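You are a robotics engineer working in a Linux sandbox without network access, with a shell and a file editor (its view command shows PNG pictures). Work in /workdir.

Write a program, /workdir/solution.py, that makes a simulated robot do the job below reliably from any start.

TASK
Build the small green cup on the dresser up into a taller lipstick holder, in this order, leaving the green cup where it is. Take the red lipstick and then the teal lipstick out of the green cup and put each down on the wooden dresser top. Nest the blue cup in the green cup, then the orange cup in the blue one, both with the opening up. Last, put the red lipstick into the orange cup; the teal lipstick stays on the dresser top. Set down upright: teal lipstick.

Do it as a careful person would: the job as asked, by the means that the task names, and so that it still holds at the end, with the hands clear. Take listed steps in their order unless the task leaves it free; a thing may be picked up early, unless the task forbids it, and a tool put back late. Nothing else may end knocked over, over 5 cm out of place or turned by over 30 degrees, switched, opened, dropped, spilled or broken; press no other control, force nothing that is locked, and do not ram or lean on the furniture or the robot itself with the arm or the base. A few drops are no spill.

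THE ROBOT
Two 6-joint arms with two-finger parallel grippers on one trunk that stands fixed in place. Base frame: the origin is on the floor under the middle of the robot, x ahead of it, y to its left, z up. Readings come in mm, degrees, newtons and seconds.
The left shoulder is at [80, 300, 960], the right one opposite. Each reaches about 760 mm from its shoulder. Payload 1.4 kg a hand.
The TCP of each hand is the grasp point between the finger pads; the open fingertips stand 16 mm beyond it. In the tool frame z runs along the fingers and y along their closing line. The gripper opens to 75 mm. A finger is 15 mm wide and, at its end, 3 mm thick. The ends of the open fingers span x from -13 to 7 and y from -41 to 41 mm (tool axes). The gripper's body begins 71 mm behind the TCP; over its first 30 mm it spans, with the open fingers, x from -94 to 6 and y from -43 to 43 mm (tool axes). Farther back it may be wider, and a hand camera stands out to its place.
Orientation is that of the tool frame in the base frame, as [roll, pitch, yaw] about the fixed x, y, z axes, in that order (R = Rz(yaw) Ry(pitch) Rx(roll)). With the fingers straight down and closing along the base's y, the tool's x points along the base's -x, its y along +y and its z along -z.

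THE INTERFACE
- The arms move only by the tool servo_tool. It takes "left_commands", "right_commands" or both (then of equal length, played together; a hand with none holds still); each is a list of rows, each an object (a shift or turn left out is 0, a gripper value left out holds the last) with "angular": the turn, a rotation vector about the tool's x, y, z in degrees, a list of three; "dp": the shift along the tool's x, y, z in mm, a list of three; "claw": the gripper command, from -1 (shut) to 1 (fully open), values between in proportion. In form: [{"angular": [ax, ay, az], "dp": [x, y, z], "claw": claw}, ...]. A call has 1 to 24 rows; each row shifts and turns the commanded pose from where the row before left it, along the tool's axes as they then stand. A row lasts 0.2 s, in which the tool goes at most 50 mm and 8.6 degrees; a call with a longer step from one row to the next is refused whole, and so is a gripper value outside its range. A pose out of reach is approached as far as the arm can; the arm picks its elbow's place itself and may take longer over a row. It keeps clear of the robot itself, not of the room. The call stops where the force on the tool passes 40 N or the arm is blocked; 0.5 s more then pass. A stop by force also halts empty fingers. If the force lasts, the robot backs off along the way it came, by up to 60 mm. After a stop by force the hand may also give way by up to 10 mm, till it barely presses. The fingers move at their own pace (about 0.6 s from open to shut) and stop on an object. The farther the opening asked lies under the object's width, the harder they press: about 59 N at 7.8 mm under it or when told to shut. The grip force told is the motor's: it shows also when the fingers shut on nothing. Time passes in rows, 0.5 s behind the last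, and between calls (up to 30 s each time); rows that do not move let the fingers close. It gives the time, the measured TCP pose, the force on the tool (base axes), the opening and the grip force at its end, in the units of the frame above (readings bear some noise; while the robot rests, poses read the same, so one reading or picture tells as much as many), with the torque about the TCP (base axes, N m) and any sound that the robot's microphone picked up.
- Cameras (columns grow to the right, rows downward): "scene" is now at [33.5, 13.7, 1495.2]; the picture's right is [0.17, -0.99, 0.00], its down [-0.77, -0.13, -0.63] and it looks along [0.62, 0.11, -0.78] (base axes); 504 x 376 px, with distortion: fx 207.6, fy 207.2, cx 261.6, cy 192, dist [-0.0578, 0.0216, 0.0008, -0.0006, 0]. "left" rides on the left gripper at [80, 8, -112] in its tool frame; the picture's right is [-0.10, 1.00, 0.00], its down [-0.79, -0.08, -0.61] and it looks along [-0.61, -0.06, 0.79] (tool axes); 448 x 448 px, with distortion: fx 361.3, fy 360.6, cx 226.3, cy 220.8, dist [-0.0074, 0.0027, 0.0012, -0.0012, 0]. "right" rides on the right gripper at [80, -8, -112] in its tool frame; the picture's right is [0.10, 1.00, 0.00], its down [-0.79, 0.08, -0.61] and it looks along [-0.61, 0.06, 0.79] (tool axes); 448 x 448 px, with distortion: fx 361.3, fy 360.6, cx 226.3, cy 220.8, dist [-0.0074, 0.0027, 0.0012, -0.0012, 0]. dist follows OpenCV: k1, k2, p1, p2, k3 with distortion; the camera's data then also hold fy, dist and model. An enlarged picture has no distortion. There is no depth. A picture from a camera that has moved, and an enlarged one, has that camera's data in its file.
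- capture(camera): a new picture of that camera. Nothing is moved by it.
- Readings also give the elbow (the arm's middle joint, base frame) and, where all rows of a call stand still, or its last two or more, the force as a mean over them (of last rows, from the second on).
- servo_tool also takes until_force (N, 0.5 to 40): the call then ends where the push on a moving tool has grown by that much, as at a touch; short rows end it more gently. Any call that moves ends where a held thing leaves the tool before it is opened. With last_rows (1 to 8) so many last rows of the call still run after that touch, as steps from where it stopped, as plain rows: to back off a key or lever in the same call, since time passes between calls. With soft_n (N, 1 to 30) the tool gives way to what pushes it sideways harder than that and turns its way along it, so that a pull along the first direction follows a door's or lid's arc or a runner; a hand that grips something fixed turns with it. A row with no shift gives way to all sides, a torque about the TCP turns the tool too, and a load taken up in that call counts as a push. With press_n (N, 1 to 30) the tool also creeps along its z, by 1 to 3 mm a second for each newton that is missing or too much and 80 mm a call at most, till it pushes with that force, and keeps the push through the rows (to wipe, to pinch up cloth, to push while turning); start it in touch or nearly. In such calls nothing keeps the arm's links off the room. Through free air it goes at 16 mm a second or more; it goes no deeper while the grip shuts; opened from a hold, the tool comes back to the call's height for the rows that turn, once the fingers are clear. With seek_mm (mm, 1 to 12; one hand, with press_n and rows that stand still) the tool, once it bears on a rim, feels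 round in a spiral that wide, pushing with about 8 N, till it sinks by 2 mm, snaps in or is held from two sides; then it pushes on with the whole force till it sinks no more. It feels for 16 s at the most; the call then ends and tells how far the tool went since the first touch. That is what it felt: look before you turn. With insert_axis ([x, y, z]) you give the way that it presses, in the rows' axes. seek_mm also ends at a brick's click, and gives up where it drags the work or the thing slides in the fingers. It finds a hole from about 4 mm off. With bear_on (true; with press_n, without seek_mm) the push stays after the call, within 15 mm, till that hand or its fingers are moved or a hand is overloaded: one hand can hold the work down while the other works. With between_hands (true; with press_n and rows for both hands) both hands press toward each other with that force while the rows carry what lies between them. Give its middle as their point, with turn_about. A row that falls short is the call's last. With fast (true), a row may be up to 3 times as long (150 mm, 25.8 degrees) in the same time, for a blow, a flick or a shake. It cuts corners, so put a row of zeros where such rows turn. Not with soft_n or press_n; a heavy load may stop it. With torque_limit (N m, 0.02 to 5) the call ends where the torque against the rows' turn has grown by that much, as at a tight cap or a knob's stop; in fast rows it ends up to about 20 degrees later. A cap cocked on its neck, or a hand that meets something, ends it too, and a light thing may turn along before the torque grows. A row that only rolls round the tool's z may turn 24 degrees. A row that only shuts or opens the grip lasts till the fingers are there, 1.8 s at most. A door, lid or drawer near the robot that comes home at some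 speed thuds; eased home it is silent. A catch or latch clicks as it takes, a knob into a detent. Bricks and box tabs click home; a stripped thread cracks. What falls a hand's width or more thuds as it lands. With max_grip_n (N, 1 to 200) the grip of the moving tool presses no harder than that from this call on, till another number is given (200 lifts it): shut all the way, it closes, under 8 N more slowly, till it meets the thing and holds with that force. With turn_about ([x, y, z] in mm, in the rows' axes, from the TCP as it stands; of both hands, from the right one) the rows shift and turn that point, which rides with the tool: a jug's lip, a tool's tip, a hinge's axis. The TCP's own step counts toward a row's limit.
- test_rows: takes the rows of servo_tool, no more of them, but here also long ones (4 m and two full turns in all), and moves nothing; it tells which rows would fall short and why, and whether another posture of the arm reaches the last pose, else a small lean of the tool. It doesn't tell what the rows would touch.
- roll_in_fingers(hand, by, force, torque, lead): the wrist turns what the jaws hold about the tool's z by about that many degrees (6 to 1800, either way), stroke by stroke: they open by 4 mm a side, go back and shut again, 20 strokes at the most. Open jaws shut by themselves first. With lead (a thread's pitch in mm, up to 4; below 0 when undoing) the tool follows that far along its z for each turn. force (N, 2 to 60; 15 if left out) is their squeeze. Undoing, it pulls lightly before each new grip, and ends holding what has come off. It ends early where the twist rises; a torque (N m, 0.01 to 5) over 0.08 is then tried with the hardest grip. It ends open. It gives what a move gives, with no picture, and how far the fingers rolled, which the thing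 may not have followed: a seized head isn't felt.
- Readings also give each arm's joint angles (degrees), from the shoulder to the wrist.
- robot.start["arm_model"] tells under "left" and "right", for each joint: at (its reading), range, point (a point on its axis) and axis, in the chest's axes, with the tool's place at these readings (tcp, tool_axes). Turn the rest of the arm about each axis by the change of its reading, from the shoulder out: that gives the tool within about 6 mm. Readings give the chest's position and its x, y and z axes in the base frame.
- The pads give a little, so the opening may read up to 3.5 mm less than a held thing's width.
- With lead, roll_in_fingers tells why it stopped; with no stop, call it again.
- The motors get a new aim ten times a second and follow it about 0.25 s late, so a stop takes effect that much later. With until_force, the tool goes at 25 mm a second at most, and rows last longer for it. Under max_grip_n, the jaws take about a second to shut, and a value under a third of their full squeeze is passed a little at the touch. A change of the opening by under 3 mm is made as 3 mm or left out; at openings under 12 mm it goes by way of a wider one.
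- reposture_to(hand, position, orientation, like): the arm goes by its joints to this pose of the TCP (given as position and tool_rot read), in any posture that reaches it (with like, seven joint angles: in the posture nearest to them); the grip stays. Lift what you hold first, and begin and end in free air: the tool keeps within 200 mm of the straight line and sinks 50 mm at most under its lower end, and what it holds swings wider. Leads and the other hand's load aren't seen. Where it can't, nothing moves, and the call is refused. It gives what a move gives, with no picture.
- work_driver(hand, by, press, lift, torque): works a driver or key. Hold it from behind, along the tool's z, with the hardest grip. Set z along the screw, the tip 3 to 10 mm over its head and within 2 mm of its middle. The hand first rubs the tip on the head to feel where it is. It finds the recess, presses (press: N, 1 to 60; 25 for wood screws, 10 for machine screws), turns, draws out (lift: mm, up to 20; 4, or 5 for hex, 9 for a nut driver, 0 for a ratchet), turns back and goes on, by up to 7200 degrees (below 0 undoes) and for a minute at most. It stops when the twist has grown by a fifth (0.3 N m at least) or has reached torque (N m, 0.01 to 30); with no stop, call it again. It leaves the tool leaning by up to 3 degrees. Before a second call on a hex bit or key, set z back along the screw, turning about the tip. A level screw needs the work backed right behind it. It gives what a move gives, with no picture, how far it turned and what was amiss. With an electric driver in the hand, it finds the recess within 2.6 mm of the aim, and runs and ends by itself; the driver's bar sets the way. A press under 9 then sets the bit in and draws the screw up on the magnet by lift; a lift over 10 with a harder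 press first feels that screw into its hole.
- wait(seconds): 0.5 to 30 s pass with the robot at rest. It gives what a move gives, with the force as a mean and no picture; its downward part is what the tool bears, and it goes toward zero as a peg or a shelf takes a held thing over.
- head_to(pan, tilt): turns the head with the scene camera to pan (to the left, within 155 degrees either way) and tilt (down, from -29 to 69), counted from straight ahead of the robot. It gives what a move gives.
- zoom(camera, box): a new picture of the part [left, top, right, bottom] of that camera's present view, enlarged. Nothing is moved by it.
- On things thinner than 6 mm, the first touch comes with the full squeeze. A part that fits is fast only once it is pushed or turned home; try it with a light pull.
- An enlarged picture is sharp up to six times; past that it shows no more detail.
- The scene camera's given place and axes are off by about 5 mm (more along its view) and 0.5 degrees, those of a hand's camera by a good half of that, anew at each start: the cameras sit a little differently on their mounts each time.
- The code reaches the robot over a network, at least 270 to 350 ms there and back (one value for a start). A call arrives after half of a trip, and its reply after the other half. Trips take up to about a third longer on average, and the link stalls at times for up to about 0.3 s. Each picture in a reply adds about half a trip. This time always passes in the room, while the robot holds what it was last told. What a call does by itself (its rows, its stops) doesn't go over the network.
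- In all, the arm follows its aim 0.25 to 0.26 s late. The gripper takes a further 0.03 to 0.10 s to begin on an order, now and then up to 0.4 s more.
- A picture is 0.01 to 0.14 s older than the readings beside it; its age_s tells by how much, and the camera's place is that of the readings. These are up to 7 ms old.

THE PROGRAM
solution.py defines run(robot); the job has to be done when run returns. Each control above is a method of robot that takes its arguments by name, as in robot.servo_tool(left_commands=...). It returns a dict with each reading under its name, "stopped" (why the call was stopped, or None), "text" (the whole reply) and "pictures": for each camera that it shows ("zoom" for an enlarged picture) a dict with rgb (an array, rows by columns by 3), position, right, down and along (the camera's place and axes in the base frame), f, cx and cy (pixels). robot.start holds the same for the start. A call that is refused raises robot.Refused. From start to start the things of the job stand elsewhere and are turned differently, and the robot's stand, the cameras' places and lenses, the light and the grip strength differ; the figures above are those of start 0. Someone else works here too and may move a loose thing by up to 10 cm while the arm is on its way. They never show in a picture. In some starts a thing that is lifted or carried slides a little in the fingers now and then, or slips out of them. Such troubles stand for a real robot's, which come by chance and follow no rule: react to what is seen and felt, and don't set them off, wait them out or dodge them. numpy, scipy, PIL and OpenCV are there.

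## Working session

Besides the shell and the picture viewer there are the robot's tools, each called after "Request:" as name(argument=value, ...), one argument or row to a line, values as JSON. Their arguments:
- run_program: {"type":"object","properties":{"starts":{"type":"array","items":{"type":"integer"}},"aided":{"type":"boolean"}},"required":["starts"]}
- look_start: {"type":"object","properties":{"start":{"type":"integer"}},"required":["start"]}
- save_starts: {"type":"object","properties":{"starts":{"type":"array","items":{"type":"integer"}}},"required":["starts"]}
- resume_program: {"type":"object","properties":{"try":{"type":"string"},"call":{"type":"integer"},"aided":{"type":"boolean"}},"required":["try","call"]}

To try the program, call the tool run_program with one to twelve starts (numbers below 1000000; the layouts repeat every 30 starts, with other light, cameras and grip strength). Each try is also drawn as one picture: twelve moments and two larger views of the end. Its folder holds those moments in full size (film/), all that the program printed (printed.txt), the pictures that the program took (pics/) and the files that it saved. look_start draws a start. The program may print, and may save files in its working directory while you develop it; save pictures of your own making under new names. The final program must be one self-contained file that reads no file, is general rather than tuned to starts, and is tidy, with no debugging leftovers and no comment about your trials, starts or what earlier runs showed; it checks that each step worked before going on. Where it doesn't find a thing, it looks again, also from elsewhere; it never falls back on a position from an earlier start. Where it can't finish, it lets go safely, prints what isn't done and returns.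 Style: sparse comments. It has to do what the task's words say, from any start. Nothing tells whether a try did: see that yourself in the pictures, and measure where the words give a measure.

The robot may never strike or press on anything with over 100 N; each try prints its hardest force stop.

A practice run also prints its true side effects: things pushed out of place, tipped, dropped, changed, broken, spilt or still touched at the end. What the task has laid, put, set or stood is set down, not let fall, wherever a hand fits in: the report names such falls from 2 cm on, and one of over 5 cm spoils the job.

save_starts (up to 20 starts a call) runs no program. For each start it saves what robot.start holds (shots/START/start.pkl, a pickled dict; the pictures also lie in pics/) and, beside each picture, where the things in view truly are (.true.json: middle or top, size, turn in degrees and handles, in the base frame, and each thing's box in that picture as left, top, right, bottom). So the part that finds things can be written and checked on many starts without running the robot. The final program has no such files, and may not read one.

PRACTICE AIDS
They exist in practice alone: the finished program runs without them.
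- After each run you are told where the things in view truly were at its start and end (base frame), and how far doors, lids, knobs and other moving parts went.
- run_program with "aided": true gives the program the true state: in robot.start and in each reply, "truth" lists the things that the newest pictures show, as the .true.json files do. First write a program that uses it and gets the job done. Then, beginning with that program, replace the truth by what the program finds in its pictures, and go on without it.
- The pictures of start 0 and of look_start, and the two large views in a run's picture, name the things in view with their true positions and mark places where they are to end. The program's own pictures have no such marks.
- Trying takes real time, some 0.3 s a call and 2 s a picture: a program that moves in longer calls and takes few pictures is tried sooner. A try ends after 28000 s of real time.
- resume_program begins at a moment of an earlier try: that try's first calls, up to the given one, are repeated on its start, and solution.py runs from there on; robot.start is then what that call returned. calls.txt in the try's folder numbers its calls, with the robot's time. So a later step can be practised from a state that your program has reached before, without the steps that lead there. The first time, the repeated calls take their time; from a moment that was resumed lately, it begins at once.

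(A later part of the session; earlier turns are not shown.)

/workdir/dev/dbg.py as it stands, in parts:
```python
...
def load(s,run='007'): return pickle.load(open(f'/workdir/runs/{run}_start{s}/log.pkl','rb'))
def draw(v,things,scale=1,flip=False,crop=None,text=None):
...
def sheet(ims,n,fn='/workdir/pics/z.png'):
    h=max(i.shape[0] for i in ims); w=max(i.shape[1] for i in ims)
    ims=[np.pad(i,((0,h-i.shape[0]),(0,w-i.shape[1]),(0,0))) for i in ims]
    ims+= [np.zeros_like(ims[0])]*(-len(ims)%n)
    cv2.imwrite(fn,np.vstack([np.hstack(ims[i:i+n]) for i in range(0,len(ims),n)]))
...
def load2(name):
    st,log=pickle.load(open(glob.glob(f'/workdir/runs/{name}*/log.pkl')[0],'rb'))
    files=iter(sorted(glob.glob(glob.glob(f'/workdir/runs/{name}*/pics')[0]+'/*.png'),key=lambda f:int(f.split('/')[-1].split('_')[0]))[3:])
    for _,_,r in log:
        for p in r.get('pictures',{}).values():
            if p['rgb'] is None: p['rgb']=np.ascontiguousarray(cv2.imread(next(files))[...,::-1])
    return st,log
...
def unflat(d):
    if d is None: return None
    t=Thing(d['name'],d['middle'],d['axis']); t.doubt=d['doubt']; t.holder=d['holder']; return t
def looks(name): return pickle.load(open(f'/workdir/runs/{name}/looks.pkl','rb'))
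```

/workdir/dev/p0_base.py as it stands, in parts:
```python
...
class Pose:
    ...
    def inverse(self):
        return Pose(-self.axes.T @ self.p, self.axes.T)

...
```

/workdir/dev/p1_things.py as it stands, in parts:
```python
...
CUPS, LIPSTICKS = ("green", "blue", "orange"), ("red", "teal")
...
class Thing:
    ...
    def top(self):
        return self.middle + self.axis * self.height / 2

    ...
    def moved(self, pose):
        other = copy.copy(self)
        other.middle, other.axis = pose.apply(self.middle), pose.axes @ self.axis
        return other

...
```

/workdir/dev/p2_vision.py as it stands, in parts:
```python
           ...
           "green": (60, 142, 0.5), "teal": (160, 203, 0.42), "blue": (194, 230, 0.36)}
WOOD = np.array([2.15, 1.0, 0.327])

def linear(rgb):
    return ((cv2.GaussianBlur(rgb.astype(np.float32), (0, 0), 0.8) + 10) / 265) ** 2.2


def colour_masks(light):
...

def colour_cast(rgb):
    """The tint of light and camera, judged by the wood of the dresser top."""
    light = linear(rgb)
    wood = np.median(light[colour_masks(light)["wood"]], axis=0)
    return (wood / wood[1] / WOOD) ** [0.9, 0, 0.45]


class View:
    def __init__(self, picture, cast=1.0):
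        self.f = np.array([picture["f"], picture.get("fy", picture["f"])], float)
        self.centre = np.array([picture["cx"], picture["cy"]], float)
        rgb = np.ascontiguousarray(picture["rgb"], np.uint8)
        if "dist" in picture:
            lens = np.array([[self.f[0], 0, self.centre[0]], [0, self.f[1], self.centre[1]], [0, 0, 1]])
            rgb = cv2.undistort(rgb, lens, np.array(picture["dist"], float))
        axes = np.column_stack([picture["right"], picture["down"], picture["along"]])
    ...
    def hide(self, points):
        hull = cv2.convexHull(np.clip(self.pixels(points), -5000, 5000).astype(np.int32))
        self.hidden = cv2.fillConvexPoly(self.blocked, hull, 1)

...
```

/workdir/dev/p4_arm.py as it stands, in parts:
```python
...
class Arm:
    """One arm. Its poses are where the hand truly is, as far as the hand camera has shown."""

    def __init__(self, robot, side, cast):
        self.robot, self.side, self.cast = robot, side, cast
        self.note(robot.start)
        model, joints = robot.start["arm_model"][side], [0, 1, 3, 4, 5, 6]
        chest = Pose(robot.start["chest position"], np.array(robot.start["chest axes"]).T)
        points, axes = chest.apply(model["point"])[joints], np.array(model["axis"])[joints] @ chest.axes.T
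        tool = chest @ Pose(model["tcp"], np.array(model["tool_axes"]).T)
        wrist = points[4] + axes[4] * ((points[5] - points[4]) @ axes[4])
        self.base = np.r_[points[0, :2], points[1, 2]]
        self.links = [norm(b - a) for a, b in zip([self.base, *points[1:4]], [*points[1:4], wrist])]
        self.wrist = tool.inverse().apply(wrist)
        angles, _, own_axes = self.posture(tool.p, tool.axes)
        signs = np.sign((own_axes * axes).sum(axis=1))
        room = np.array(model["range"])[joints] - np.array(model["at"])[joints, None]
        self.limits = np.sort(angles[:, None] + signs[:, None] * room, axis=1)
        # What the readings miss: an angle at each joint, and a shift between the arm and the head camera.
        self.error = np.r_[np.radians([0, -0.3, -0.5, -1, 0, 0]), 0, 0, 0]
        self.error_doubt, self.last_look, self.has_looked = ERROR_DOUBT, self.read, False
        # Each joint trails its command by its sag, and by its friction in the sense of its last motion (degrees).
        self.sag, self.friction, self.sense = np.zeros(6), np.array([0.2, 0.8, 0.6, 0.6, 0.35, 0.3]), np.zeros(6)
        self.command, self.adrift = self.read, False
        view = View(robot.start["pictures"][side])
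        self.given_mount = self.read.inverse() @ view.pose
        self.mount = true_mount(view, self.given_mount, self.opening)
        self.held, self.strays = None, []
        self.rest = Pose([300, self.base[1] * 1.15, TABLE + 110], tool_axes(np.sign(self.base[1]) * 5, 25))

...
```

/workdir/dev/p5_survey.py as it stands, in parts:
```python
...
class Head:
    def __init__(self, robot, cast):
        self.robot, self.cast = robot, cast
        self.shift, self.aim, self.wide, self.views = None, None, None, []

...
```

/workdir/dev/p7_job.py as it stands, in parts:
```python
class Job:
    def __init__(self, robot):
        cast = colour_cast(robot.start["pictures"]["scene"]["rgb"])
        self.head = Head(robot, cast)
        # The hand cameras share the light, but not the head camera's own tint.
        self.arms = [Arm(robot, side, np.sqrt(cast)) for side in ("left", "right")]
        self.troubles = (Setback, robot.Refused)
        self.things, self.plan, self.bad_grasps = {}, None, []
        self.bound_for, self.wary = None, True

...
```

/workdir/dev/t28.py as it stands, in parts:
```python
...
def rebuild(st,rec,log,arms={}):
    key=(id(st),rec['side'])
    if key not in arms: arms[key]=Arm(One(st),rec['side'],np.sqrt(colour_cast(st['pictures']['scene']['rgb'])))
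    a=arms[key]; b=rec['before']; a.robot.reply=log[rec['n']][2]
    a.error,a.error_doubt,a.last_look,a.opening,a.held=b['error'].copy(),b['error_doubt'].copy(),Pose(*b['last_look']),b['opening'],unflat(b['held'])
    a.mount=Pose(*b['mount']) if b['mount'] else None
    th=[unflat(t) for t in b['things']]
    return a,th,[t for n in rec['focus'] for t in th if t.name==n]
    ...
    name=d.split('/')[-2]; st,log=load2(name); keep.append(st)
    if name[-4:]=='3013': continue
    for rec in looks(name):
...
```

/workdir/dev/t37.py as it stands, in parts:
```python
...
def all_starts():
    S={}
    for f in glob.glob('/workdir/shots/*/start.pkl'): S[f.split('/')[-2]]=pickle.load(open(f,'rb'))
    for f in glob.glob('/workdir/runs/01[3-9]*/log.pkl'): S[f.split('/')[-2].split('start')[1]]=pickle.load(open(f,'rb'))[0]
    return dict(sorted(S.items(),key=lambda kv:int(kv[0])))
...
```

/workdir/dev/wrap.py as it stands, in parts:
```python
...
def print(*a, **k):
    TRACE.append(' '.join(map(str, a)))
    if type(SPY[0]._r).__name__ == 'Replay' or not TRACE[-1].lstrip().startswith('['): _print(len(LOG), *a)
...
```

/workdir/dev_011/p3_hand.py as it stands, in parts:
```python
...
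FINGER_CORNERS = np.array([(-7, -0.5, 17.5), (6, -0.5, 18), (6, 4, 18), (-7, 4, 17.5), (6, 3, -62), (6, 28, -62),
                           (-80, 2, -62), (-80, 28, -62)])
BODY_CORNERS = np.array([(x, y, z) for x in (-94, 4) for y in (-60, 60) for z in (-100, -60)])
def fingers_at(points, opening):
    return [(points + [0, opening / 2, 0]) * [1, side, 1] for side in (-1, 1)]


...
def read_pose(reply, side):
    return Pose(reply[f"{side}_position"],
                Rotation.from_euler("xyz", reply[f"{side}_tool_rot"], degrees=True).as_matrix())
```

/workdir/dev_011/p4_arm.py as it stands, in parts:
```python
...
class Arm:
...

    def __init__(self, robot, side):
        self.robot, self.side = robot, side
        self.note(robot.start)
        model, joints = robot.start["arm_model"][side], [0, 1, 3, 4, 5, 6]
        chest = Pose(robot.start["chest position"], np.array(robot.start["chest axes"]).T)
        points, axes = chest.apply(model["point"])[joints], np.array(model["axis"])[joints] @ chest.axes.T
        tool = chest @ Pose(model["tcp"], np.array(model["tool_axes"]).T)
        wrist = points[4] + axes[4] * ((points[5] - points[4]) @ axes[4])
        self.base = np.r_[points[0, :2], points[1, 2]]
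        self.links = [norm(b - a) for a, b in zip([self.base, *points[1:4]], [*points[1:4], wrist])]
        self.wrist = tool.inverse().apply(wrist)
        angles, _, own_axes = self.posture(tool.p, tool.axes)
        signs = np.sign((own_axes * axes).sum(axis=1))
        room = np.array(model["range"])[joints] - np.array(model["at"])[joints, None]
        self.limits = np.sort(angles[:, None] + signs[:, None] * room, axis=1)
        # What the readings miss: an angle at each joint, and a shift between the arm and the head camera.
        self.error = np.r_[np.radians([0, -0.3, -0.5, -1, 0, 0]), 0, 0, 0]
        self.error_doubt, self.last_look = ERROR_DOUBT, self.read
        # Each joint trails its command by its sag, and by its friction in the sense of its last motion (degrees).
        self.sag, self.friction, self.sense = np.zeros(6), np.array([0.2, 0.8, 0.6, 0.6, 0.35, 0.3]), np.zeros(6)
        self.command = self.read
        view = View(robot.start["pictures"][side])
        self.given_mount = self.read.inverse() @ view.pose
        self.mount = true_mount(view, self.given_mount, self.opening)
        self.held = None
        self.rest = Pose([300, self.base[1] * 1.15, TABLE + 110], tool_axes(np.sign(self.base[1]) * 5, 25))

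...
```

View /workdir/pics/z.png

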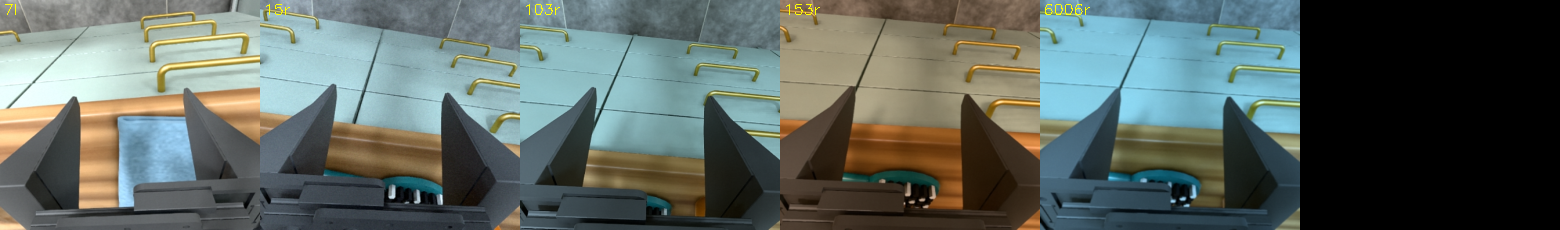

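```bash
cd /workdir/dev; cat > t38.py <<'E'
from dbg import *
D=pickle.load(open('/tmp/col0.pkl','rb'))+pickle.load(open('/tmp/col1.pkl','rb'))
lr=lambda c: np.log(np.array([c[0]/c[1],c[2]/c[1]]))
names=['green','blue','orange','teal','red']
med={n:np.median([lr(r[n]) for r in D if n in r],0) for n in names}
X={};Y=[];K=[]
for run in sorted({r['run'] for r in D}):
    if run=='013_start3013': continue
    st,_=pickle.load(open(f'/workdir/runs/{run}/log.pkl','rb'))
    for side in ('left','right'):
        R=[r for r in D if r['run']==run and r['side']==side]
        a=[(lr(r[n])-med[n])[0] for r in R for n in ('red','orange') if n in r]; b=[(lr(r[n])-med[n])[1] for r in R for n in ('blue','teal') if n in r]
        if len(a)<3 or len(b)<3: continue
        Y.append([np.median(a),np.median(b)]); K.append(run[-4:]+side[0])
        rgb=st['pictures'][side]['rgb']; L=linear(rgb); l=np.log(L); l=(l-l[...,1:2])[...,[0,2]]
        v=View(st['pictures'][side]); v.pose=read_pose(st,side).inverse()@v.pose
        for corners in [*fingers_at(FINGER_CORNERS,75),BODY_CORNERS]: v.hide(corners)
        m=ndimage.binary_erosion(v.hidden>0,iterations=14)
        f=dict(grip=np.median(l[m],0),all=np.median(l,(0,1)),mean=lr(L.mean((0,1))),head=lr(colour_cast(st['pictures']['scene']['rgb'])))
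        f['top']=np.median(l[:224][v.hidden[:224]==0],0)
        br=L[...,1]>np.percentile(L[...,1],70); f['bright']=np.median(l[br],0)
        w=(l[...,0]-l[...,1]-(f['all'][0]-f['all'][1])>1.0)&(v.hidden==0); f['wood']=np.median(l[w],0)
        for k in f: X.setdefault(k,[]).append(f[k])
Y=np.array(Y); print(len(Y),'sd',Y.std(0))
for k in X:
    x=np.array(X[k]); s=k
    for j in (0,1):
        c=np.polyfit(x[:,j],Y[:,j],1); r=Y[:,j]-np.polyval(c,x[:,j]); s+=f'  slope {c[0]:.2f} zero {-c[1]/c[0]:.2f} sd {r.std():.3f} max {np.abs(r).max():.2f}'
    print(s)
for ks in (('all','head'),('bright','head'),('bright','wood'),('bright','wood','head'),('top','wood')):
    s=str(ks)
    for j in (0,1):
        A=np.column_stack([np.array(X[k])[:,j] for k in ks]+[np.ones(len(Y))]); c=np.linalg.lstsq(A,Y[:,j],rcond=None)[0]; r=Y[:,j]-A@c
        s+=f'  {c.round(2)} sd {r.std():.3f} max {np.abs(r).max():.2f}'
    print(s)
E
python3 t38.py
```

```text
39 sd [0.12967947 0.12018861]
grip  slope 0.75 zero 0.07 sd 0.054 max 0.13  slope 0.55 zero -0.11 sd 0.062 max 0.25
all  slope 0.79 zero 0.04 sd 0.049 max 0.11  slope 0.86 zero -0.16 sd 0.058 max 0.26
mean  slope 0.83 zero -0.02 sd 0.050 max 0.12  slope 0.88 zero -0.21 sd 0.060 max 0.25
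head  slope 0.64 zero 0.02 sd 0.126 max 0.69  slope 0.69 zero -0.05 sd 0.104 max 0.40
top  slope 0.91 zero -0.15 sd 0.041 max 0.09  slope 0.97 zero -0.16 sd 0.056 max 0.26
bright  slope 0.94 zero -0.17 sd 0.036 max 0.08  slope 1.05 zero -0.15 sd 0.055 max 0.25
wood  slope 0.86 zero 0.69 sd 0.055 max 0.12  slope 0.37 zero -1.17 sd 0.082 max 0.26
('all', 'head')  [ 0.83 -0.29 -0.03] sd 0.047 max 0.11  [ 0.9  -0.09  0.14] sd 0.057 max 0.26
('bright', 'head')  [ 0.95 -0.08  0.16] sd 0.036 max 0.08  [1.04 0.02 0.16] sd 0.055 max 0.25
('bright', 'wood')  [0.9  0.04 0.13] sd 0.036 max 0.08  [0.86 0.12 0.27] sd 0.050 max 0.23
('bright', 'wood', 'head')  [ 0.9   0.06 -0.09  0.11] sd 0.036 max 0.08  [ 0.88  0.16 -0.18  0.31] sd 0.049 max 0.22
('top', 'wood')  [ 0.74  0.18 -0.01] sd 0.040 max 0.10  [0.8  0.12 0.26] sd 0.052 max 0.23
```

```bash
cd /workdir/dev; python3 - <<'E'
import re
s=open('p2_vision.py').read()
old=s[s.index('def colour_cast(rgb):'):s.index('class View:')]
new='''def tint(light):
    return np.median((light / light[..., 1:2]).reshape(-1, 3), axis=0)


def head_cast(rgb):
    """The tint of light and head camera, judged by the wood of the dresser top."""
    light = linear(rgb)
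    wood = np.median(light[colour_masks(light * ROOM / tint(light))["wood"]], axis=0)
    return (wood / wood[1] / WOOD) ** [0.9, 0, 0.45]


def hand_cast(rgb):
    """The tint of light and hand camera, judged by the pale drawer fronts that it faces at first."""
    light = linear(rgb[:len(rgb) // 2])
    return tint(light[light[..., 1] > np.median(light[..., 1])]) / DRAWERS


'''
s=s.replace(old,new).replace("WOOD = np.array([2.15, 1.0, 0.327])","# Red, green and blue of the room as a whole, the dresser top and its drawers, in plain light.\nROOM, WOOD, DRAWERS = np.array([(1.1, 1.0, 0.82), (2.15, 1.0, 0.327), (0.84, 1.0, 0.885)])")
open('p2_vision.py','w').write(s)
s=open('p4_arm.py').read()
s=s.replace('''    def __init__(self, robot, side, cast):
        self.robot, self.side, self.cast = robot, side, cast
''','''    def __init__(self, robot, side):
        self.robot, self.side, self.cast = robot, side, hand_cast(robot.start["pictures"][side]["rgb"])
''')
open('p4_arm.py','w').write(s)
s=open('p5_survey.py').read()
s=s.replace('''    def __init__(self, robot, cast):
        self.robot, self.cast = robot, cast
''','''    def __init__(self, robot):
        self.robot, self.cast = robot, head_cast(robot.start["pictures"]["scene"]["rgb"])
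''')
open('p5_survey.py','w').write(s)
s=open('p7_job.py').read()
s=s.replace('''        cast = colour_cast(robot.start["pictures"]["scene"]["rgb"])
        self.head = Head(robot, cast)
        # The hand cameras share the light, but not the head camera's own tint.
        self.arms = [Arm(robot, side, np.sqrt(cast)) for side in ("left", "right")]
''','''        self.head, self.arms = Head(robot), [Arm(robot, side) for side in ("left", "right")]
''')
open('p7_job.py','w').write(s)
E
sed -i "s/rec\['side'\],np.sqrt(colour_cast(st\['pictures'\]\['scene'\]\['rgb'\])))/rec['side'])/; s/    if name\[-4:\]=='3013': continue/    if name=='013_start3013': continue/" t28.py
cat > t24.py <<'E'
from dbg import *
col=dict(wood=(90,110,110),orange=(0,140,255),red=(0,0,255),green=(0,220,0),blue=(255,120,40),teal=(200,200,0))
ims=[]
for a in sys.argv[1:]:
    run,ns=a.split(':'); st,log=load2(run)
    for n in ns.split(','):
        for cam,p in log[int(n)-1][2].get('pictures',{}).items():
            hand=cam in('left','right'); v=View(p,hand_cast(st['pictures'][cam]['rgb']) if hand else head_cast(st['pictures']['scene']['rgb']))
            m=np.zeros_like(v.rgb)
            for k,c in col.items(): m[v.masks[k]]=c
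            for im in (v.rgb[...,::-1],m):
                im=np.ascontiguousarray(im[::-1,::-1] if hand else im); im=cv2.resize(im,None,fx=.6,fy=.6,interpolation=cv2.INTER_AREA)
                cv2.putText(im,run[-4:]+':'+n,(3,14),0,0.5,(0,255,255),1); ims.append(im)
sheet(ims,6)
E
grep -l colour_cast *.py; cat > /tmp/c.py <<'E'
import sys; sys.path.insert(0,'/workdir/dev')
from t37 import *
S=all_starts(); A=[];H=[]
for k,st in S.items():
    H.append(lr(head_cast(st['pictures']['scene']['rgb'])))
    for cam in('left','right'):
        rgb=st['pictures'][cam]['rgb']; a=lr(hand_cast(rgb))-lr(tint(linear(rgb))); A.append(a)
A=np.array(A);H=np.array(H); print(A.mean(0),A.std(0),A.min(0),A.max(0)); print(H.mean(0),H.std(0),H.min(0),H.max(0))
E
python3 /tmp/c.py; python3 t24.py 014_start6006:42,48,51,69,71,22; bash lk.sh 01
```

```text
sol_014.py
t25.py
t26.py
t27.py
t32.py
t36.py
t38.py
[-0.03845838  0.13324589] [0.03148437 0.02158446] [-0.13821569  0.10109226] [0.04767781 0.26911612]
[ 0.01819355 -0.09355985] [0.07166087 0.10623626] [-0.13822961 -0.35706982] [0.18824119 0.17942969]
3000 104 True True 0.8 0.2 1.8 0.91 0.93 ['blue', 'green'] orange 
3008 90 True True 1.7 0.3 0.0 0.83 1 ['orange'] None 
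3008 94 False True 1.1 0.2 0.0 0.79 1 ['orange'] None 
3008 148 None True 1.5 0.4 0.0 0.87 0.88 ['orange', 'green', 'blue'] red 
3010 110 True True 0.9 0.2 2.5 0.93 0.89 ['blue', 'green'] orange 
3010 141 True True 0.6 0.2 10.1 0.70 0.75 [] red 
3012 24 None None 0.0 0.0 1.8 1.00 0.87 [] red 
3012 108 False False 0.0 0.0 1.3 0.17 0.94 [] orange 
3012 111 True True 1.1 0.2 1.8 0.95 0.97 ['blue', 'green'] orange 
3012 114 True True 0.5 0.1 1.7 0.92 0.99 ['blue', 'green'] orange 
3012 116 True True 0.4 0.1 1.8 0.92 0.99 ['blue', 'green'] orange 
3014 59 None True 2.5 0.5 0.0 0.58 0.95 [] teal 
3014 125 True True 0.0 0.0 2.0 0.88 0.85 [] orange 
3014 127 True True 0.7 0.1 1.7 0.86 0.98 ['blue', 'green'] orange 
3014 130 True True 0.9 0.1 2.1 0.92 1.00 ['blue', 'green'] orange 
3014 145 True True 1.0 0.4 8.1 0.92 0.88 [] orange 
3014 147 setback True 3.7 0.8 0.6 0.74 0.96 [] orange 
3014 150 True True 0.9 0.2 2.5 0.98 0.98 [] orange 
6006 51 setback True 0.5 0.4 4.4 0.94 0.87 [] teal 
6006 69 None None 0.0 0.0 4.3 1.00 0.83 [] teal 
6006 71 None None 0.0 0.0 26.4 1.00 0.74 [] teal 
6006 97 None None 0.0 0.0 0.0 1.00 0.52 [] teal 
6006 186 None None 0.0 0.0 0.0 1.00 0.49 [] teal 
6006 188 None None 0.0 0.0 0.0 1.00 0.51 [] teal 
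6019 60 True True 0.0 0.0 0.0 0.60 0.78 [] teal 
3002 17 None None 0.0 0.0 3.4 1.00 0.75 [] red 
3002 19 True True 0.8 0.2 5.3 0.94 0.72 [] red 
3002 78 True True 0.5 0.2 1.8 0.91 0.92 ['green'] blue 
3002 105 None None 0.0 0.0 1.8 1.00 0.90 [] orange 
3002 108 setback True 2.6 0.7 1.2 0.89 0.97 ['blue', 'green'] orange 
3002 130 False True 2.5 0.4 0.0 0.90 1 ['orange'] None 
3002 154 True True 0.8 0.1 1.6 0.86 1.00 [] orange 
3011 36 True True 1.2 1.3 0.0 0.95 1 ['teal', 'green'] None 
3011 38 True True 0.7 1.1 0.0 0.93 1 ['teal', 'green'] None 
3011 105 True True 0.8 0.1 1.6 0.84 0.86 ['blue', 'green'] orange 
3016 11 True True 4.1 2.7 0.0 0.88 1 ['red', 'green', 'teal'] None 
3016 13 True True 1.2 2.1 0.0 0.89 1 ['red', 'green', 'teal'] None 
3016 51 True True 1.6 0.4 0.0 0.86 0.90 [] teal 
3016 79 None None 0.0 0.0 3.0 1.00 1.00 [] blue 
3016 81 True True 0.5 0.1 2.8 0.91 0.92 ['green'] blue 
3016 85 True True 0.7 0.4 3.4 0.94 0.96 ['green'] blue 
3016 88 True True 0.7 0.6 2.5 0.96 0.98 ['green'] blue 
3016 120 True True 0.4 0.1 1.9 0.94 0.93 ['blue', 'green'] orange 
3016 123 True True 0.3 0.1 2.0 0.93 0.88 ['blue', 'green'] orange 
3026 75 True True 0.5 0.1 2.3 0.88 1.00 [] blue 
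3026 105 True True 0.5 0.3 5.3 0.87 0.81 ['blue', 'green'] orange 
3026 108 True True 0.9 0.1 3.7 0.95 0.98 ['blue', 'green'] orange 
3026 111 True True 0.8 0.1 3.7 0.94 0.95 ['blue', 'green'] orange 
3026 137 None True 2.6 0.3 0.0 0.94 0.94 ['orange', 'green', 'blue'] red 
6007 23 None None 0.0 0.0 0.0 1.00 0.54 [] red 
6007 134 True True 0.0 0.0 0.0 0.84 0.54 [] red 
6017 50 True True 0.0 0.0 0.0 0.60 0.90 [] teal 
6020 148 True True 0.0 0.0 0.0 0.63 0.93 [] red 
866
```

View /workdir/pics/z.png

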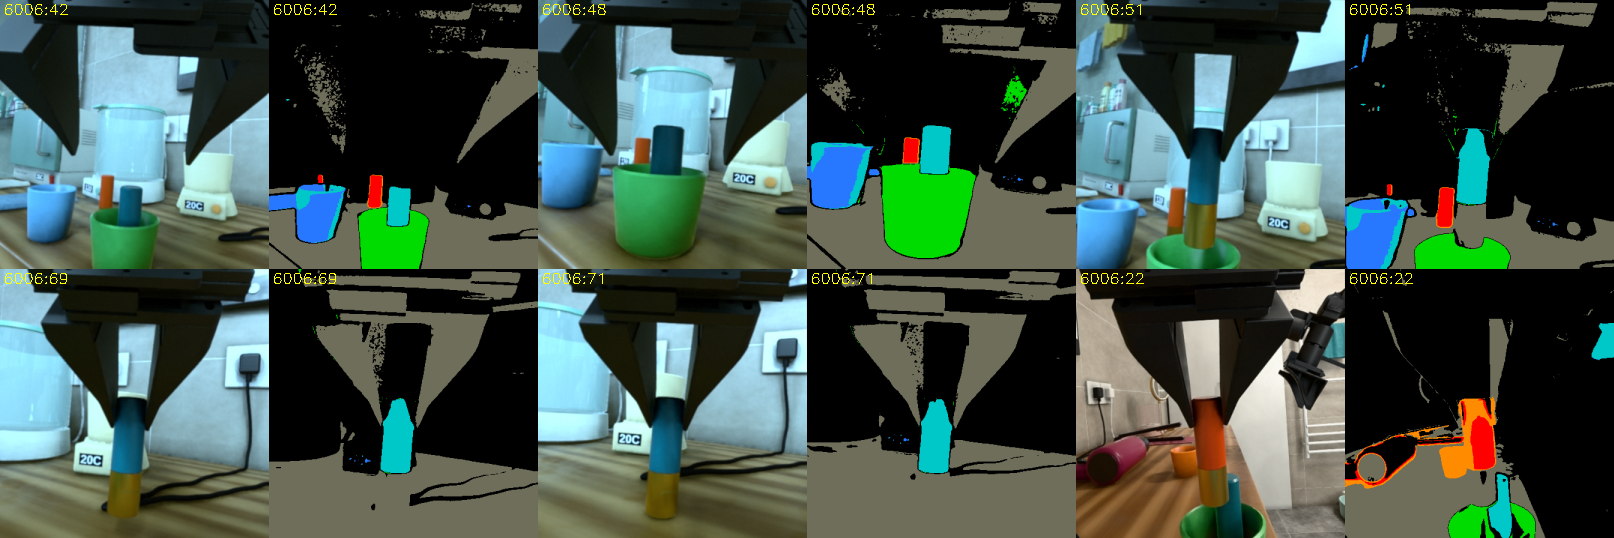

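```bash
cd /workdir; grep -n -A200 "took orange" runs/014_start3009/trace.txt | head -75 | cut -c1-230; echo; for r in runs/014_*; do echo $r; grep -A22 "took orange" $r/trace.txt | grep -E "took orange|lower" | cut -c1-200; done
```

```text
94:[119] took orange right [537.4, -215.3, 883.6] az 8 tilt 65 opening 56.7
95-[120]     move 1 miss [0.5, -0.9, 0.5] 0.2
96-[121]   look True [533.2, 32.4, 986.6] az 22 tilt 66 err [-14.3, 1.4, 9.8] sc [0.91] chi 0 n [125.0] held [13.7, 0.1, 16.0] lean 0.2 [0.92, 0.97, 0.32, 0.42]
97-[122]     move 2 miss [0.4, 0.1, 3.2] 0.2
98-[123]     move 1 miss [-0.4, -0.2, 0.5] 0.0
99-[124]   look True [624.9, 2.7, 976.0] az 23 tilt 66 err [-14.9, 3.8, 9.0] sc [0.89] chi 1 n [107.0] held [13.7, 0.1, 16.2] lean 0.1 [0.96, 0.97, 0.32, 0.15]
100-[125]     move 1 miss [-0.6, 0.4, -2.6] 0.5
101-[126]     move 1 miss [0.9, 0.1, 1.1] 0.2
102-[127]   look True [625.9, 0.4, 977.3] az 23 tilt 66 err [-15.0, 4.0, 8.3] sc [0.92] chi 0 n [119.0] held [13.7, 0.1, 16.2] lean 0.1 [0.96, 0.97, 0.43, 0.12]
103-[128]     move 1 miss [0.5, 0.2, 4.0] 0.8
104-[129]   look True [626.0, 0.3, 962.8] az 23 tilt 67 err [-15.1, 3.8, 9.4] sc [0.75] chi 0 n [31.0] held [13.5, 0.1, 16.4] lean 0.8 [1.0, 1.0, 1.15, 0.45]
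105-[132]     lower of 12.4: [-0.8, -0.7, -1.0] middle [637.7, 5.0, 943.2]
106-  [132] let_go setback: the orange one has met something on its way down 
107-Looking again: the orange one has met something on its way down.
108-[134]     move 1 miss [0.8, 0.2, -3.4] 0.3
109-[149]     move 1 miss [-0.6, 0.4, 1.5] 0.1
110-[150]   look True [530.7, 33.7, 990.3] az 22 tilt 66 err [-15.6, 2.3, 10.4] sc [0.92] chi 0 n [122.0] held [13.5, 0.1, 16.2] lean 0.4 [0.99, 0.97, 0.73, 0.33]
111-[151]     move 2 miss [-0.9, 0.6, -0.3] 0.4
112-[152]     move 1 miss [-0.7, 0.3, -0.6] 0.4
113-[153]   look True [624.0, 2.4, 975.8] az 22 tilt 66 err [-15.7, 4.7, 10.0] sc [0.91] chi 0 n [104.0] held [13.6, 0.1, 15.9] lean 0.5 [1.0, 0.99, 0.77, 0.16]
114-[154]     move 1 miss [0.2, 0.8, 0.5] 0.1
115-[155]   look True [626.0, 2.1, 977.4] az 22 tilt 67 err [-15.9, 4.9, 9.9] sc [0.91] chi 0 n [118.0] held [13.7, 0.1, 15.8] lean 0.1 [0.98, 0.98, 0.83, 0.16]
116-[156]     move 1 miss [0.8, 0.4, 5.0] 0.6
117-[157]   look True [626.3, 1.3, 962.0] az 23 tilt 68 err [-15.9, 4.7, 9.9] sc [0.8] chi 0 n [37.0] held [13.6, 0.1, 15.9] lean 0.8 [1.0, 1.0, 1.66, 0.54]
118-[160]     lower of 12.3: [-0.2, -0.6, 0.2] middle [639.2, 7.3, 944.1]
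119-  [160] let_go setback: the orange one has met something on its way down 
120-Looking again: the orange one has met something on its way down.
121-[162]     move 1 miss [-0.6, -0.4, -2.8] 0.2
122-[180]     move 2 miss [-0.4, 0.3, 0.0] 0.2
123-[181]   look True [594.5, 104.2, 912.9] az 29 tilt 66 err [-16.6, 4.3, 8.7] sc [0.83] chi 0 n [33.0] held [14.2, -0.0, 14.8] lean 4.0 [0.79, 0.92, 3.26, 1.07]
124-[182]     move 1 miss [-0.3, 0.0, 0.1] 0.2
125-[183]   look True [594.5, 104.7, 892.5] az 29 tilt 70 err [-17.1, 3.9, 8.4] sc [0.84] chi 0 n [33.0] held [15.2, 0.3, 13.4] lean 1.2 [0.7, 0.79, 1.65, 1.56]
126-[189]     lower of 16.2: [-5.4, -4.2, -7.8, -8.5, -8.7, -8.8] middle [601.6, 108.8, 865.0]
127-[191]     move 1 miss [0.6, 0.2, 2.9] 0.6
128-[192]     move 1 miss [-0.5, 0.6, 1.5] 0.9
129-[192] let go at [605.0, 110.0, 865.5] in None
130-[197] survey green:None[641.2, 6.8, 865.6]/0/0.97 blue:green[639.8, 6.7, 893.8]/2/0.97 orange:None[604.0, 108.3, 865.4]/0/0.98 teal:None[695.2, 93.6, 877.3]/0/0.88 red:None[672.5, -101.1, 876.9]/0/0.84
131-[198]     move 1 miss [0.9, 0.5, 1.1] 0.4
132-[199]   look True [542.0, 72.2, 915.3] az 30 tilt 66 err [-15.2, 3.1, 8.1] sc [0.88] chi 1 n [128.0]
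133-[200]     move 1 miss [1.6, -1.5, 1.2] 0.3
134-[201]   look True [572.0, 90.9, 896.8] az 30 tilt 65 err [-16.3, 5.7, 7.9] sc [0.85] chi 1 n [128.0]
135-[202]     move 1 miss [0.9, -0.9, 0.9] 0.2
136-[203]   look True [594.7, 102.2, 884.7] az 30 tilt 65 err [-16.4, 6.2, 7.9] sc [0.86] chi 0 n [126.0]
137-[204]     move 1 miss [0.7, 0.0, 0.1] 0.2
138-[205]   look True [595.1, 102.9, 883.6] az 30 tilt 65 err [-15.6, 5.0, 7.7] sc [0.84] chi 1 n [126.0]
139-[206]     move 1 miss [0.5, 0.1, 0.2] 0.1
140-[207]   look True [593.9, 104.5, 883.7] az 30 tilt 65 err [-15.3, 4.4, 7.8] sc [0.88] chi 0 n [128.0]
141-[209]     move 1 miss [-0.6, 0.8, -2.8] 0.8
142-[210]   look True [591.7, 105.9, 910.0] az 30 tilt 64 err [-15.6, 4.5, 6.5] sc [0.82] chi 0 n [29.0] held [12.3, -0.0, 16.6] lean 1.6 [0.92, 0.92, 0.58, 0.58]
143:[210] took orange right [596.2, 103.8, 883.8] az 30 tilt 65 opening 57.0
144-[211]     move 1 miss [1.7, 0.2, 0.8] 0.4
145-[212]   look True [534.0, 36.4, 988.7] az 23 tilt 66 err [-16.8, 4.7, 8.6] sc [0.92] chi 1 n [122.0] held [11.0, -0.8, 18.7] lean 2.2 [0.69, 0.97, 2.7, 2.0]
146-[213]     move 2 miss [-1.1, -0.8, -3.4] 0.7
147-[214]     move 1 miss [-0.1, -0.6, -1.6] 0.4
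148-[215]   look True [622.7, -0.1, 973.1] az 22 tilt 68 err [-16.2, 4.7, 8.2] sc [0.93] chi 0 n [120.0] held [11.0, -0.8, 18.8] lean 0.3 [1.0, 1.0, 0.06, 0.03]
149-[216]     move 1 miss [-0.5, 0.0, -1.7] 0.3
150-[217]   look True [622.2, 0.4, 972.8] az 22 tilt 68 err [-15.7, 4.2, 8.6] sc [0.9] chi 0 n [122.0] held [11.0, -0.8, 18.8] lean 0.3 [1.0, 1.0, 0.11, 0.03]
151-[218]     move 1 miss [-0.2, -0.5, -2.3] 0.4
152-[219]     move 1 miss [0.7, 0.1, -0.2] 0.2
153-[220]   look True [622.5, 1.4, 973.8] az 22 tilt 68 err [-15.5, 3.7, 8.3] sc [0.95] chi 0 n [120.0] held [11.0, -0.8, 18.8] lean 0.2 [1.0, 1.0, 0.08, 0.02]
154-[221]     move 1 miss [0.8, 0.8, 4.3] 0.9
155-[222]   look True [622.9, 2.0, 959.4] az 22 tilt 69 err [-15.3, 2.9, 9.0] sc [0.98] chi 1 n [59.0] held [10.9, -0.8, 18.7] lean 1.0 [1.0, 1.0, 1.31, 0.27]
156-[225]     lower of 12.5: [-0.4, -0.9, -0.8] middle [638.1, 7.8, 942.1]
157-  [225] let_go setback: the orange one has met something on its way down 
158-Looking again: the orange one has met something on its way down.
159-[227]     move 1 miss [-1.4, 0.4, -3.6] 0.2
160-[241]     move 1 miss [0.2, -0.8, 0.3] 0.2
161-[242]   look True [531.2, 32.7, 983.1] az 23 tilt 68 err [-16.7, 2.3, 8.9] sc [0.92] chi 0 n [125.0] held [10.7, -0.9, 18.1] lean 0.8 [0.99, 1.0, 1.68, 0.48]
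162-[243]     move 2 miss [0.0, -0.2, -0.1] 0.3
163-[244]     move 1 miss [-0.8, -0.9, 0.2] 0.4
164-[245]   look True [621.2, 2.1, 975.1] az 22 tilt 68 err [-16.4, 4.5, 9.7] sc [0.94] chi 0 n [119.0] held [10.8, -0.9, 18.0] lean 0.6 [0.98, 1.0, 1.48, 0.34]
165-[246]     move 1 miss [-1.0, 0.1, -3.1] 0.3
166-[247]     move 1 miss [-0.8, -0.6, -2.4] 0.6
167-[248]     move 1 miss [0.9, 0.4, 0.5] 0.3
168-[249]   look True [623.2, 1.3, 974.6] az 23 tilt 69 err [-16.7, 4.6, 9.3] sc [0.92] chi 0 n [118.0] held [10.9, -0.9, 18.0] lean 0.1 [0.98, 1.0, 1.19, 0.29]

runs/014_start3009
[119] took orange right [537.4, -215.3, 883.6] az 8 tilt 65 opening 56.7
[132]     lower of 12.4: [-0.8, -0.7, -1.0] middle [637.7, 5.0, 943.2]
[210] took orange right [596.2, 103.8, 883.8] az 30 tilt 65 opening 57.0
[225]     lower of 12.5: [-0.4, -0.9, -0.8] middle [638.1, 7.8, 942.1]
[309] took orange right [607.9, -193.2, 883.8] az 8 tilt 65 opening 55.5
[325]     lower of 12.5: [-1.3, -7.5, -8.2, -8.7, -8.7, -8.8] middle [636.8, 7.6, 934.1]
runs/014_start3013
[97] took orange right [591.3, -198.2, 882.5] az 8 tilt 70 opening 54.7
[109]     lower of 12.9: [0.1, -0.4, -1.3] middle [693.8, -8.7, 941.9]
[179] took orange right [607.8, -85.4, 882.5] az 8 tilt 70 opening 54.2
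[193]     lower of 8.6: [-3.1, -3.4, -6.7, -7.6] middle [692.9, -10.4, 930.7]
runs/014_start6001
[105] took orange left [548.8, -54.3, 886.8] az -30 tilt 50 opening 56.2
[126]     lower of 9.3: [-0.7, -3.3, -5.4, -8.7] middle [541.8, 82.4, 932.2]
runs/014_start6003
[103] took orange left [565.1, -70.0, 886.7] az -38 tilt 50 opening 55.0
[118]     lower of 13.6: [-1.2, -3.2, -5.4, -9.3, -12.6] middle [611.3, 53.2, 931.1]
runs/014_start6004
[93] took orange right [530.1, -94.3, 883.8] az 23 tilt 65 opening 54.4
[103]     lower of 6.9: [-3.6, -4.3, -8.3] middle [578.9, 110.5, 929.6]
runs/014_start6005
[105] took orange right [499.5, -128.0, 889.1] az 23 tilt 30 opening 57.1
[119]     lower of 8.2: [-2.5, -3.9, -6.1, -8.6] middle [473.2, -33.0, 930.2]
runs/014_start6006
runs/014_start6007
[101] took orange right [513.5, -149.1, 888.3] az 22 tilt 40 opening 54.6
[116]     lower of 5.3: [-2.9, -3.1, -3.4, -3.1] middle [511.1, -12.3, 932.9]
runs/014_start6015
[102] took orange right [634.4, -132.9, 889.0] az 22 tilt 60 opening 54.8
[119]     lower of 8.0: [-2.3, -4.4, -5.0, -5.3, -5.2] middle [628.4, 44.8, 933.9]
runs/014_start6017
[97] took orange left [583.1, -106.7, 888.7] az -45 tilt 60 opening 56.6
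[113]     lower of 6.1: [-0.9, -4.1, -6.9] middle [632.7, 22.9, 930.2]
runs/014_start6019
[115] took orange right [635.6, -149.1, 888.2] az 7 tilt 40 opening 54.7
[127]     lower of 6.3: [-4.3, -6.3] middle [532.5, -99.8, 930.8]
runs/014_start6020
[103] took orange right [642.9, -88.7, 886.0] az 22 tilt 55 opening 57.0
[124]     lower of 10.9: [-3.7, -8.8, -7.1, -8.5, -10.1] middle [575.4, 47.5, 931.9]
```

```bash
cd /workdir/dev; cat > t39.py <<'E'
# overlay of the state after a logged look
from dbg import *
ims=[]
for a in sys.argv[1:]:
    run,ns=a.split(':'); st,log=load2(run); L={r['n']+1:r for r in looks(run) if r['kind']=='look'}
    for n in ns.split(','):
        rec=L[int(n)]; b=rec['after']; p=log[rec['n']][2]['pictures'][rec['side']]
        v=View(p,hand_cast(st['pictures'][rec['side']]['rgb'])); v.pose=Pose(*b['mount'])
        for corners in [*fingers_at(FINGER_CORNERS,b['opening']),BODY_CORNERS]: v.hide(corners)
        P=Pose(*b['pose']); v.pose=P@v.pose
        th=[unflat(t) for t in b['things']]+([unflat(b['held']).moved(P)] if b['held'] else [])
        print(n,[(t.name,t.middle.round(1).tolist(),round(t.lean,1)) for t in th if t.name in CUPS])
        v.hidden=v.hidden*0
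        ims.append(draw(v,th,1.2,True,text=run[-4:]+':'+n))
sheet(ims,3)
E
python3 t39.py 014_start3009:121,127,129 014_start3013:103,106 014_start6004:100; grep -A14 "took orange" ../runs/014_start3013/trace.txt | cut -c1-200 | head -14
```

```text
121 [('green', [638.1, 5.1, 865.6], 0.1), ('blue', [637.2, 4.6, 894.9], 1.2), ('orange', [541.5, 35.9, 967.6], 0.2)]
127 [('green', [638.1, 5.1, 865.6], 0.1), ('blue', [636.3, 3.6, 895.9], 1.1), ('orange', [634.4, 4.1, 958.2], 0.1)]
129 [('green', [638.8, 4.4, 865.6], 0.2), ('blue', [636.3, 3.6, 895.9], 1.1), ('orange', [635.0, 4.2, 944.0], 0.8)]
[97] took orange right [591.3, -198.2, 882.5] az 8 tilt 70 opening 54.7
[98]     move 1 miss [-0.2, -0.2, -0.5] 0.4
[99]   look True [590.2, 14.2, 984.5] az 22 tilt 70 err [6.7, -1.2, -7.8] sc [0.88] chi 0 n [119.0] held [12.7, 0.1, 14.1] lean 0.6 [0.99, 0.99, 0.1, 0.32]
[100]     move 2 miss [0.6, -0.7, 1.2] 0.2
[101]     move 1 miss [-0.4, -0.3, 1.2] 0.1
[102]   look True [681.6, -14.8, 974.3] az 22 tilt 70 err [6.4, -0.2, -8.8] sc [0.92] chi 0 n [117.0] held [12.6, 0.1, 14.4] lean 0.1 [1.0, 0.99, 0.05, 0.14]
[103]     move 1 miss [-0.2, -0.6, 0.2] 0.2
[104]   look True [682.2, -14.4, 974.2] az 22 tilt 70 err [6.6, -0.4, -9.0] sc [0.92] chi 0 n [117.0] held [12.6, 0.1, 14.5] lean 0.2 [1.0, 0.99, 0.06, 0.08]
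[105]     move 1 miss [0.7, 0.5, 5.4] 0.8
[106]   look True [682.5, -14.2, 959.6] az 22 tilt 71 err [5.8, -0.8, -8.0] sc [0.92] chi 1 n [40.0] held [12.7, 0.1, 14.4] lean 1.1 [1.0, 1.0, 1.27, 0.39]
[109]     lower of 12.9: [0.1, -0.4, -1.3] middle [693.8, -8.7, 941.9]
  [109] let_go setback: the orange one has met something on its way down 
Looking again: the orange one has met something on its way down.
[111]     move 1 miss [-0.0, -0.5, -8.4] 0.7Traceback (most recent call last):
  File "/workdir/dev/t39.py", line 7, in <module>
    rec=L[int(n)]; b=rec['after']; p=log[rec['n']][2]['pictures'][rec['side']]
        ~^^^^^^^^
KeyError: 103
```

```bash
cd /workdir/dev; python3 t39.py 014_start3009:121,127,129 014_start3013:99,104,106
```

```text
121 [('green', [638.1, 5.1, 865.6], 0.1), ('blue', [637.2, 4.6, 894.9], 1.2), ('orange', [541.5, 35.9, 967.6], 0.2)]
127 [('green', [638.1, 5.1, 865.6], 0.1), ('blue', [636.3, 3.6, 895.9], 1.1), ('orange', [634.4, 4.1, 958.2], 0.1)]
129 [('green', [638.8, 4.4, 865.6], 0.2), ('blue', [636.3, 3.6, 895.9], 1.1), ('orange', [635.0, 4.2, 944.0], 0.8)]
99 [('green', [693.5, -9.7, 865.3], 0.1), ('blue', [692.5, -10.4, 894.5], 1.5), ('orange', [598.5, 17.5, 967.7], 0.6)]
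104 [('green', [693.5, -9.7, 865.3], 0.1), ('blue', [692.8, -10.2, 894.4], 1.5), ('orange', [690.8, -10.8, 957.5], 0.2)]
106 [('green', [694.8, -9.3, 865.1], 0.3), ('blue', [692.8, -10.2, 894.4], 1.5), ('orange', [691.3, -10.5, 943.0], 1.1)]
```

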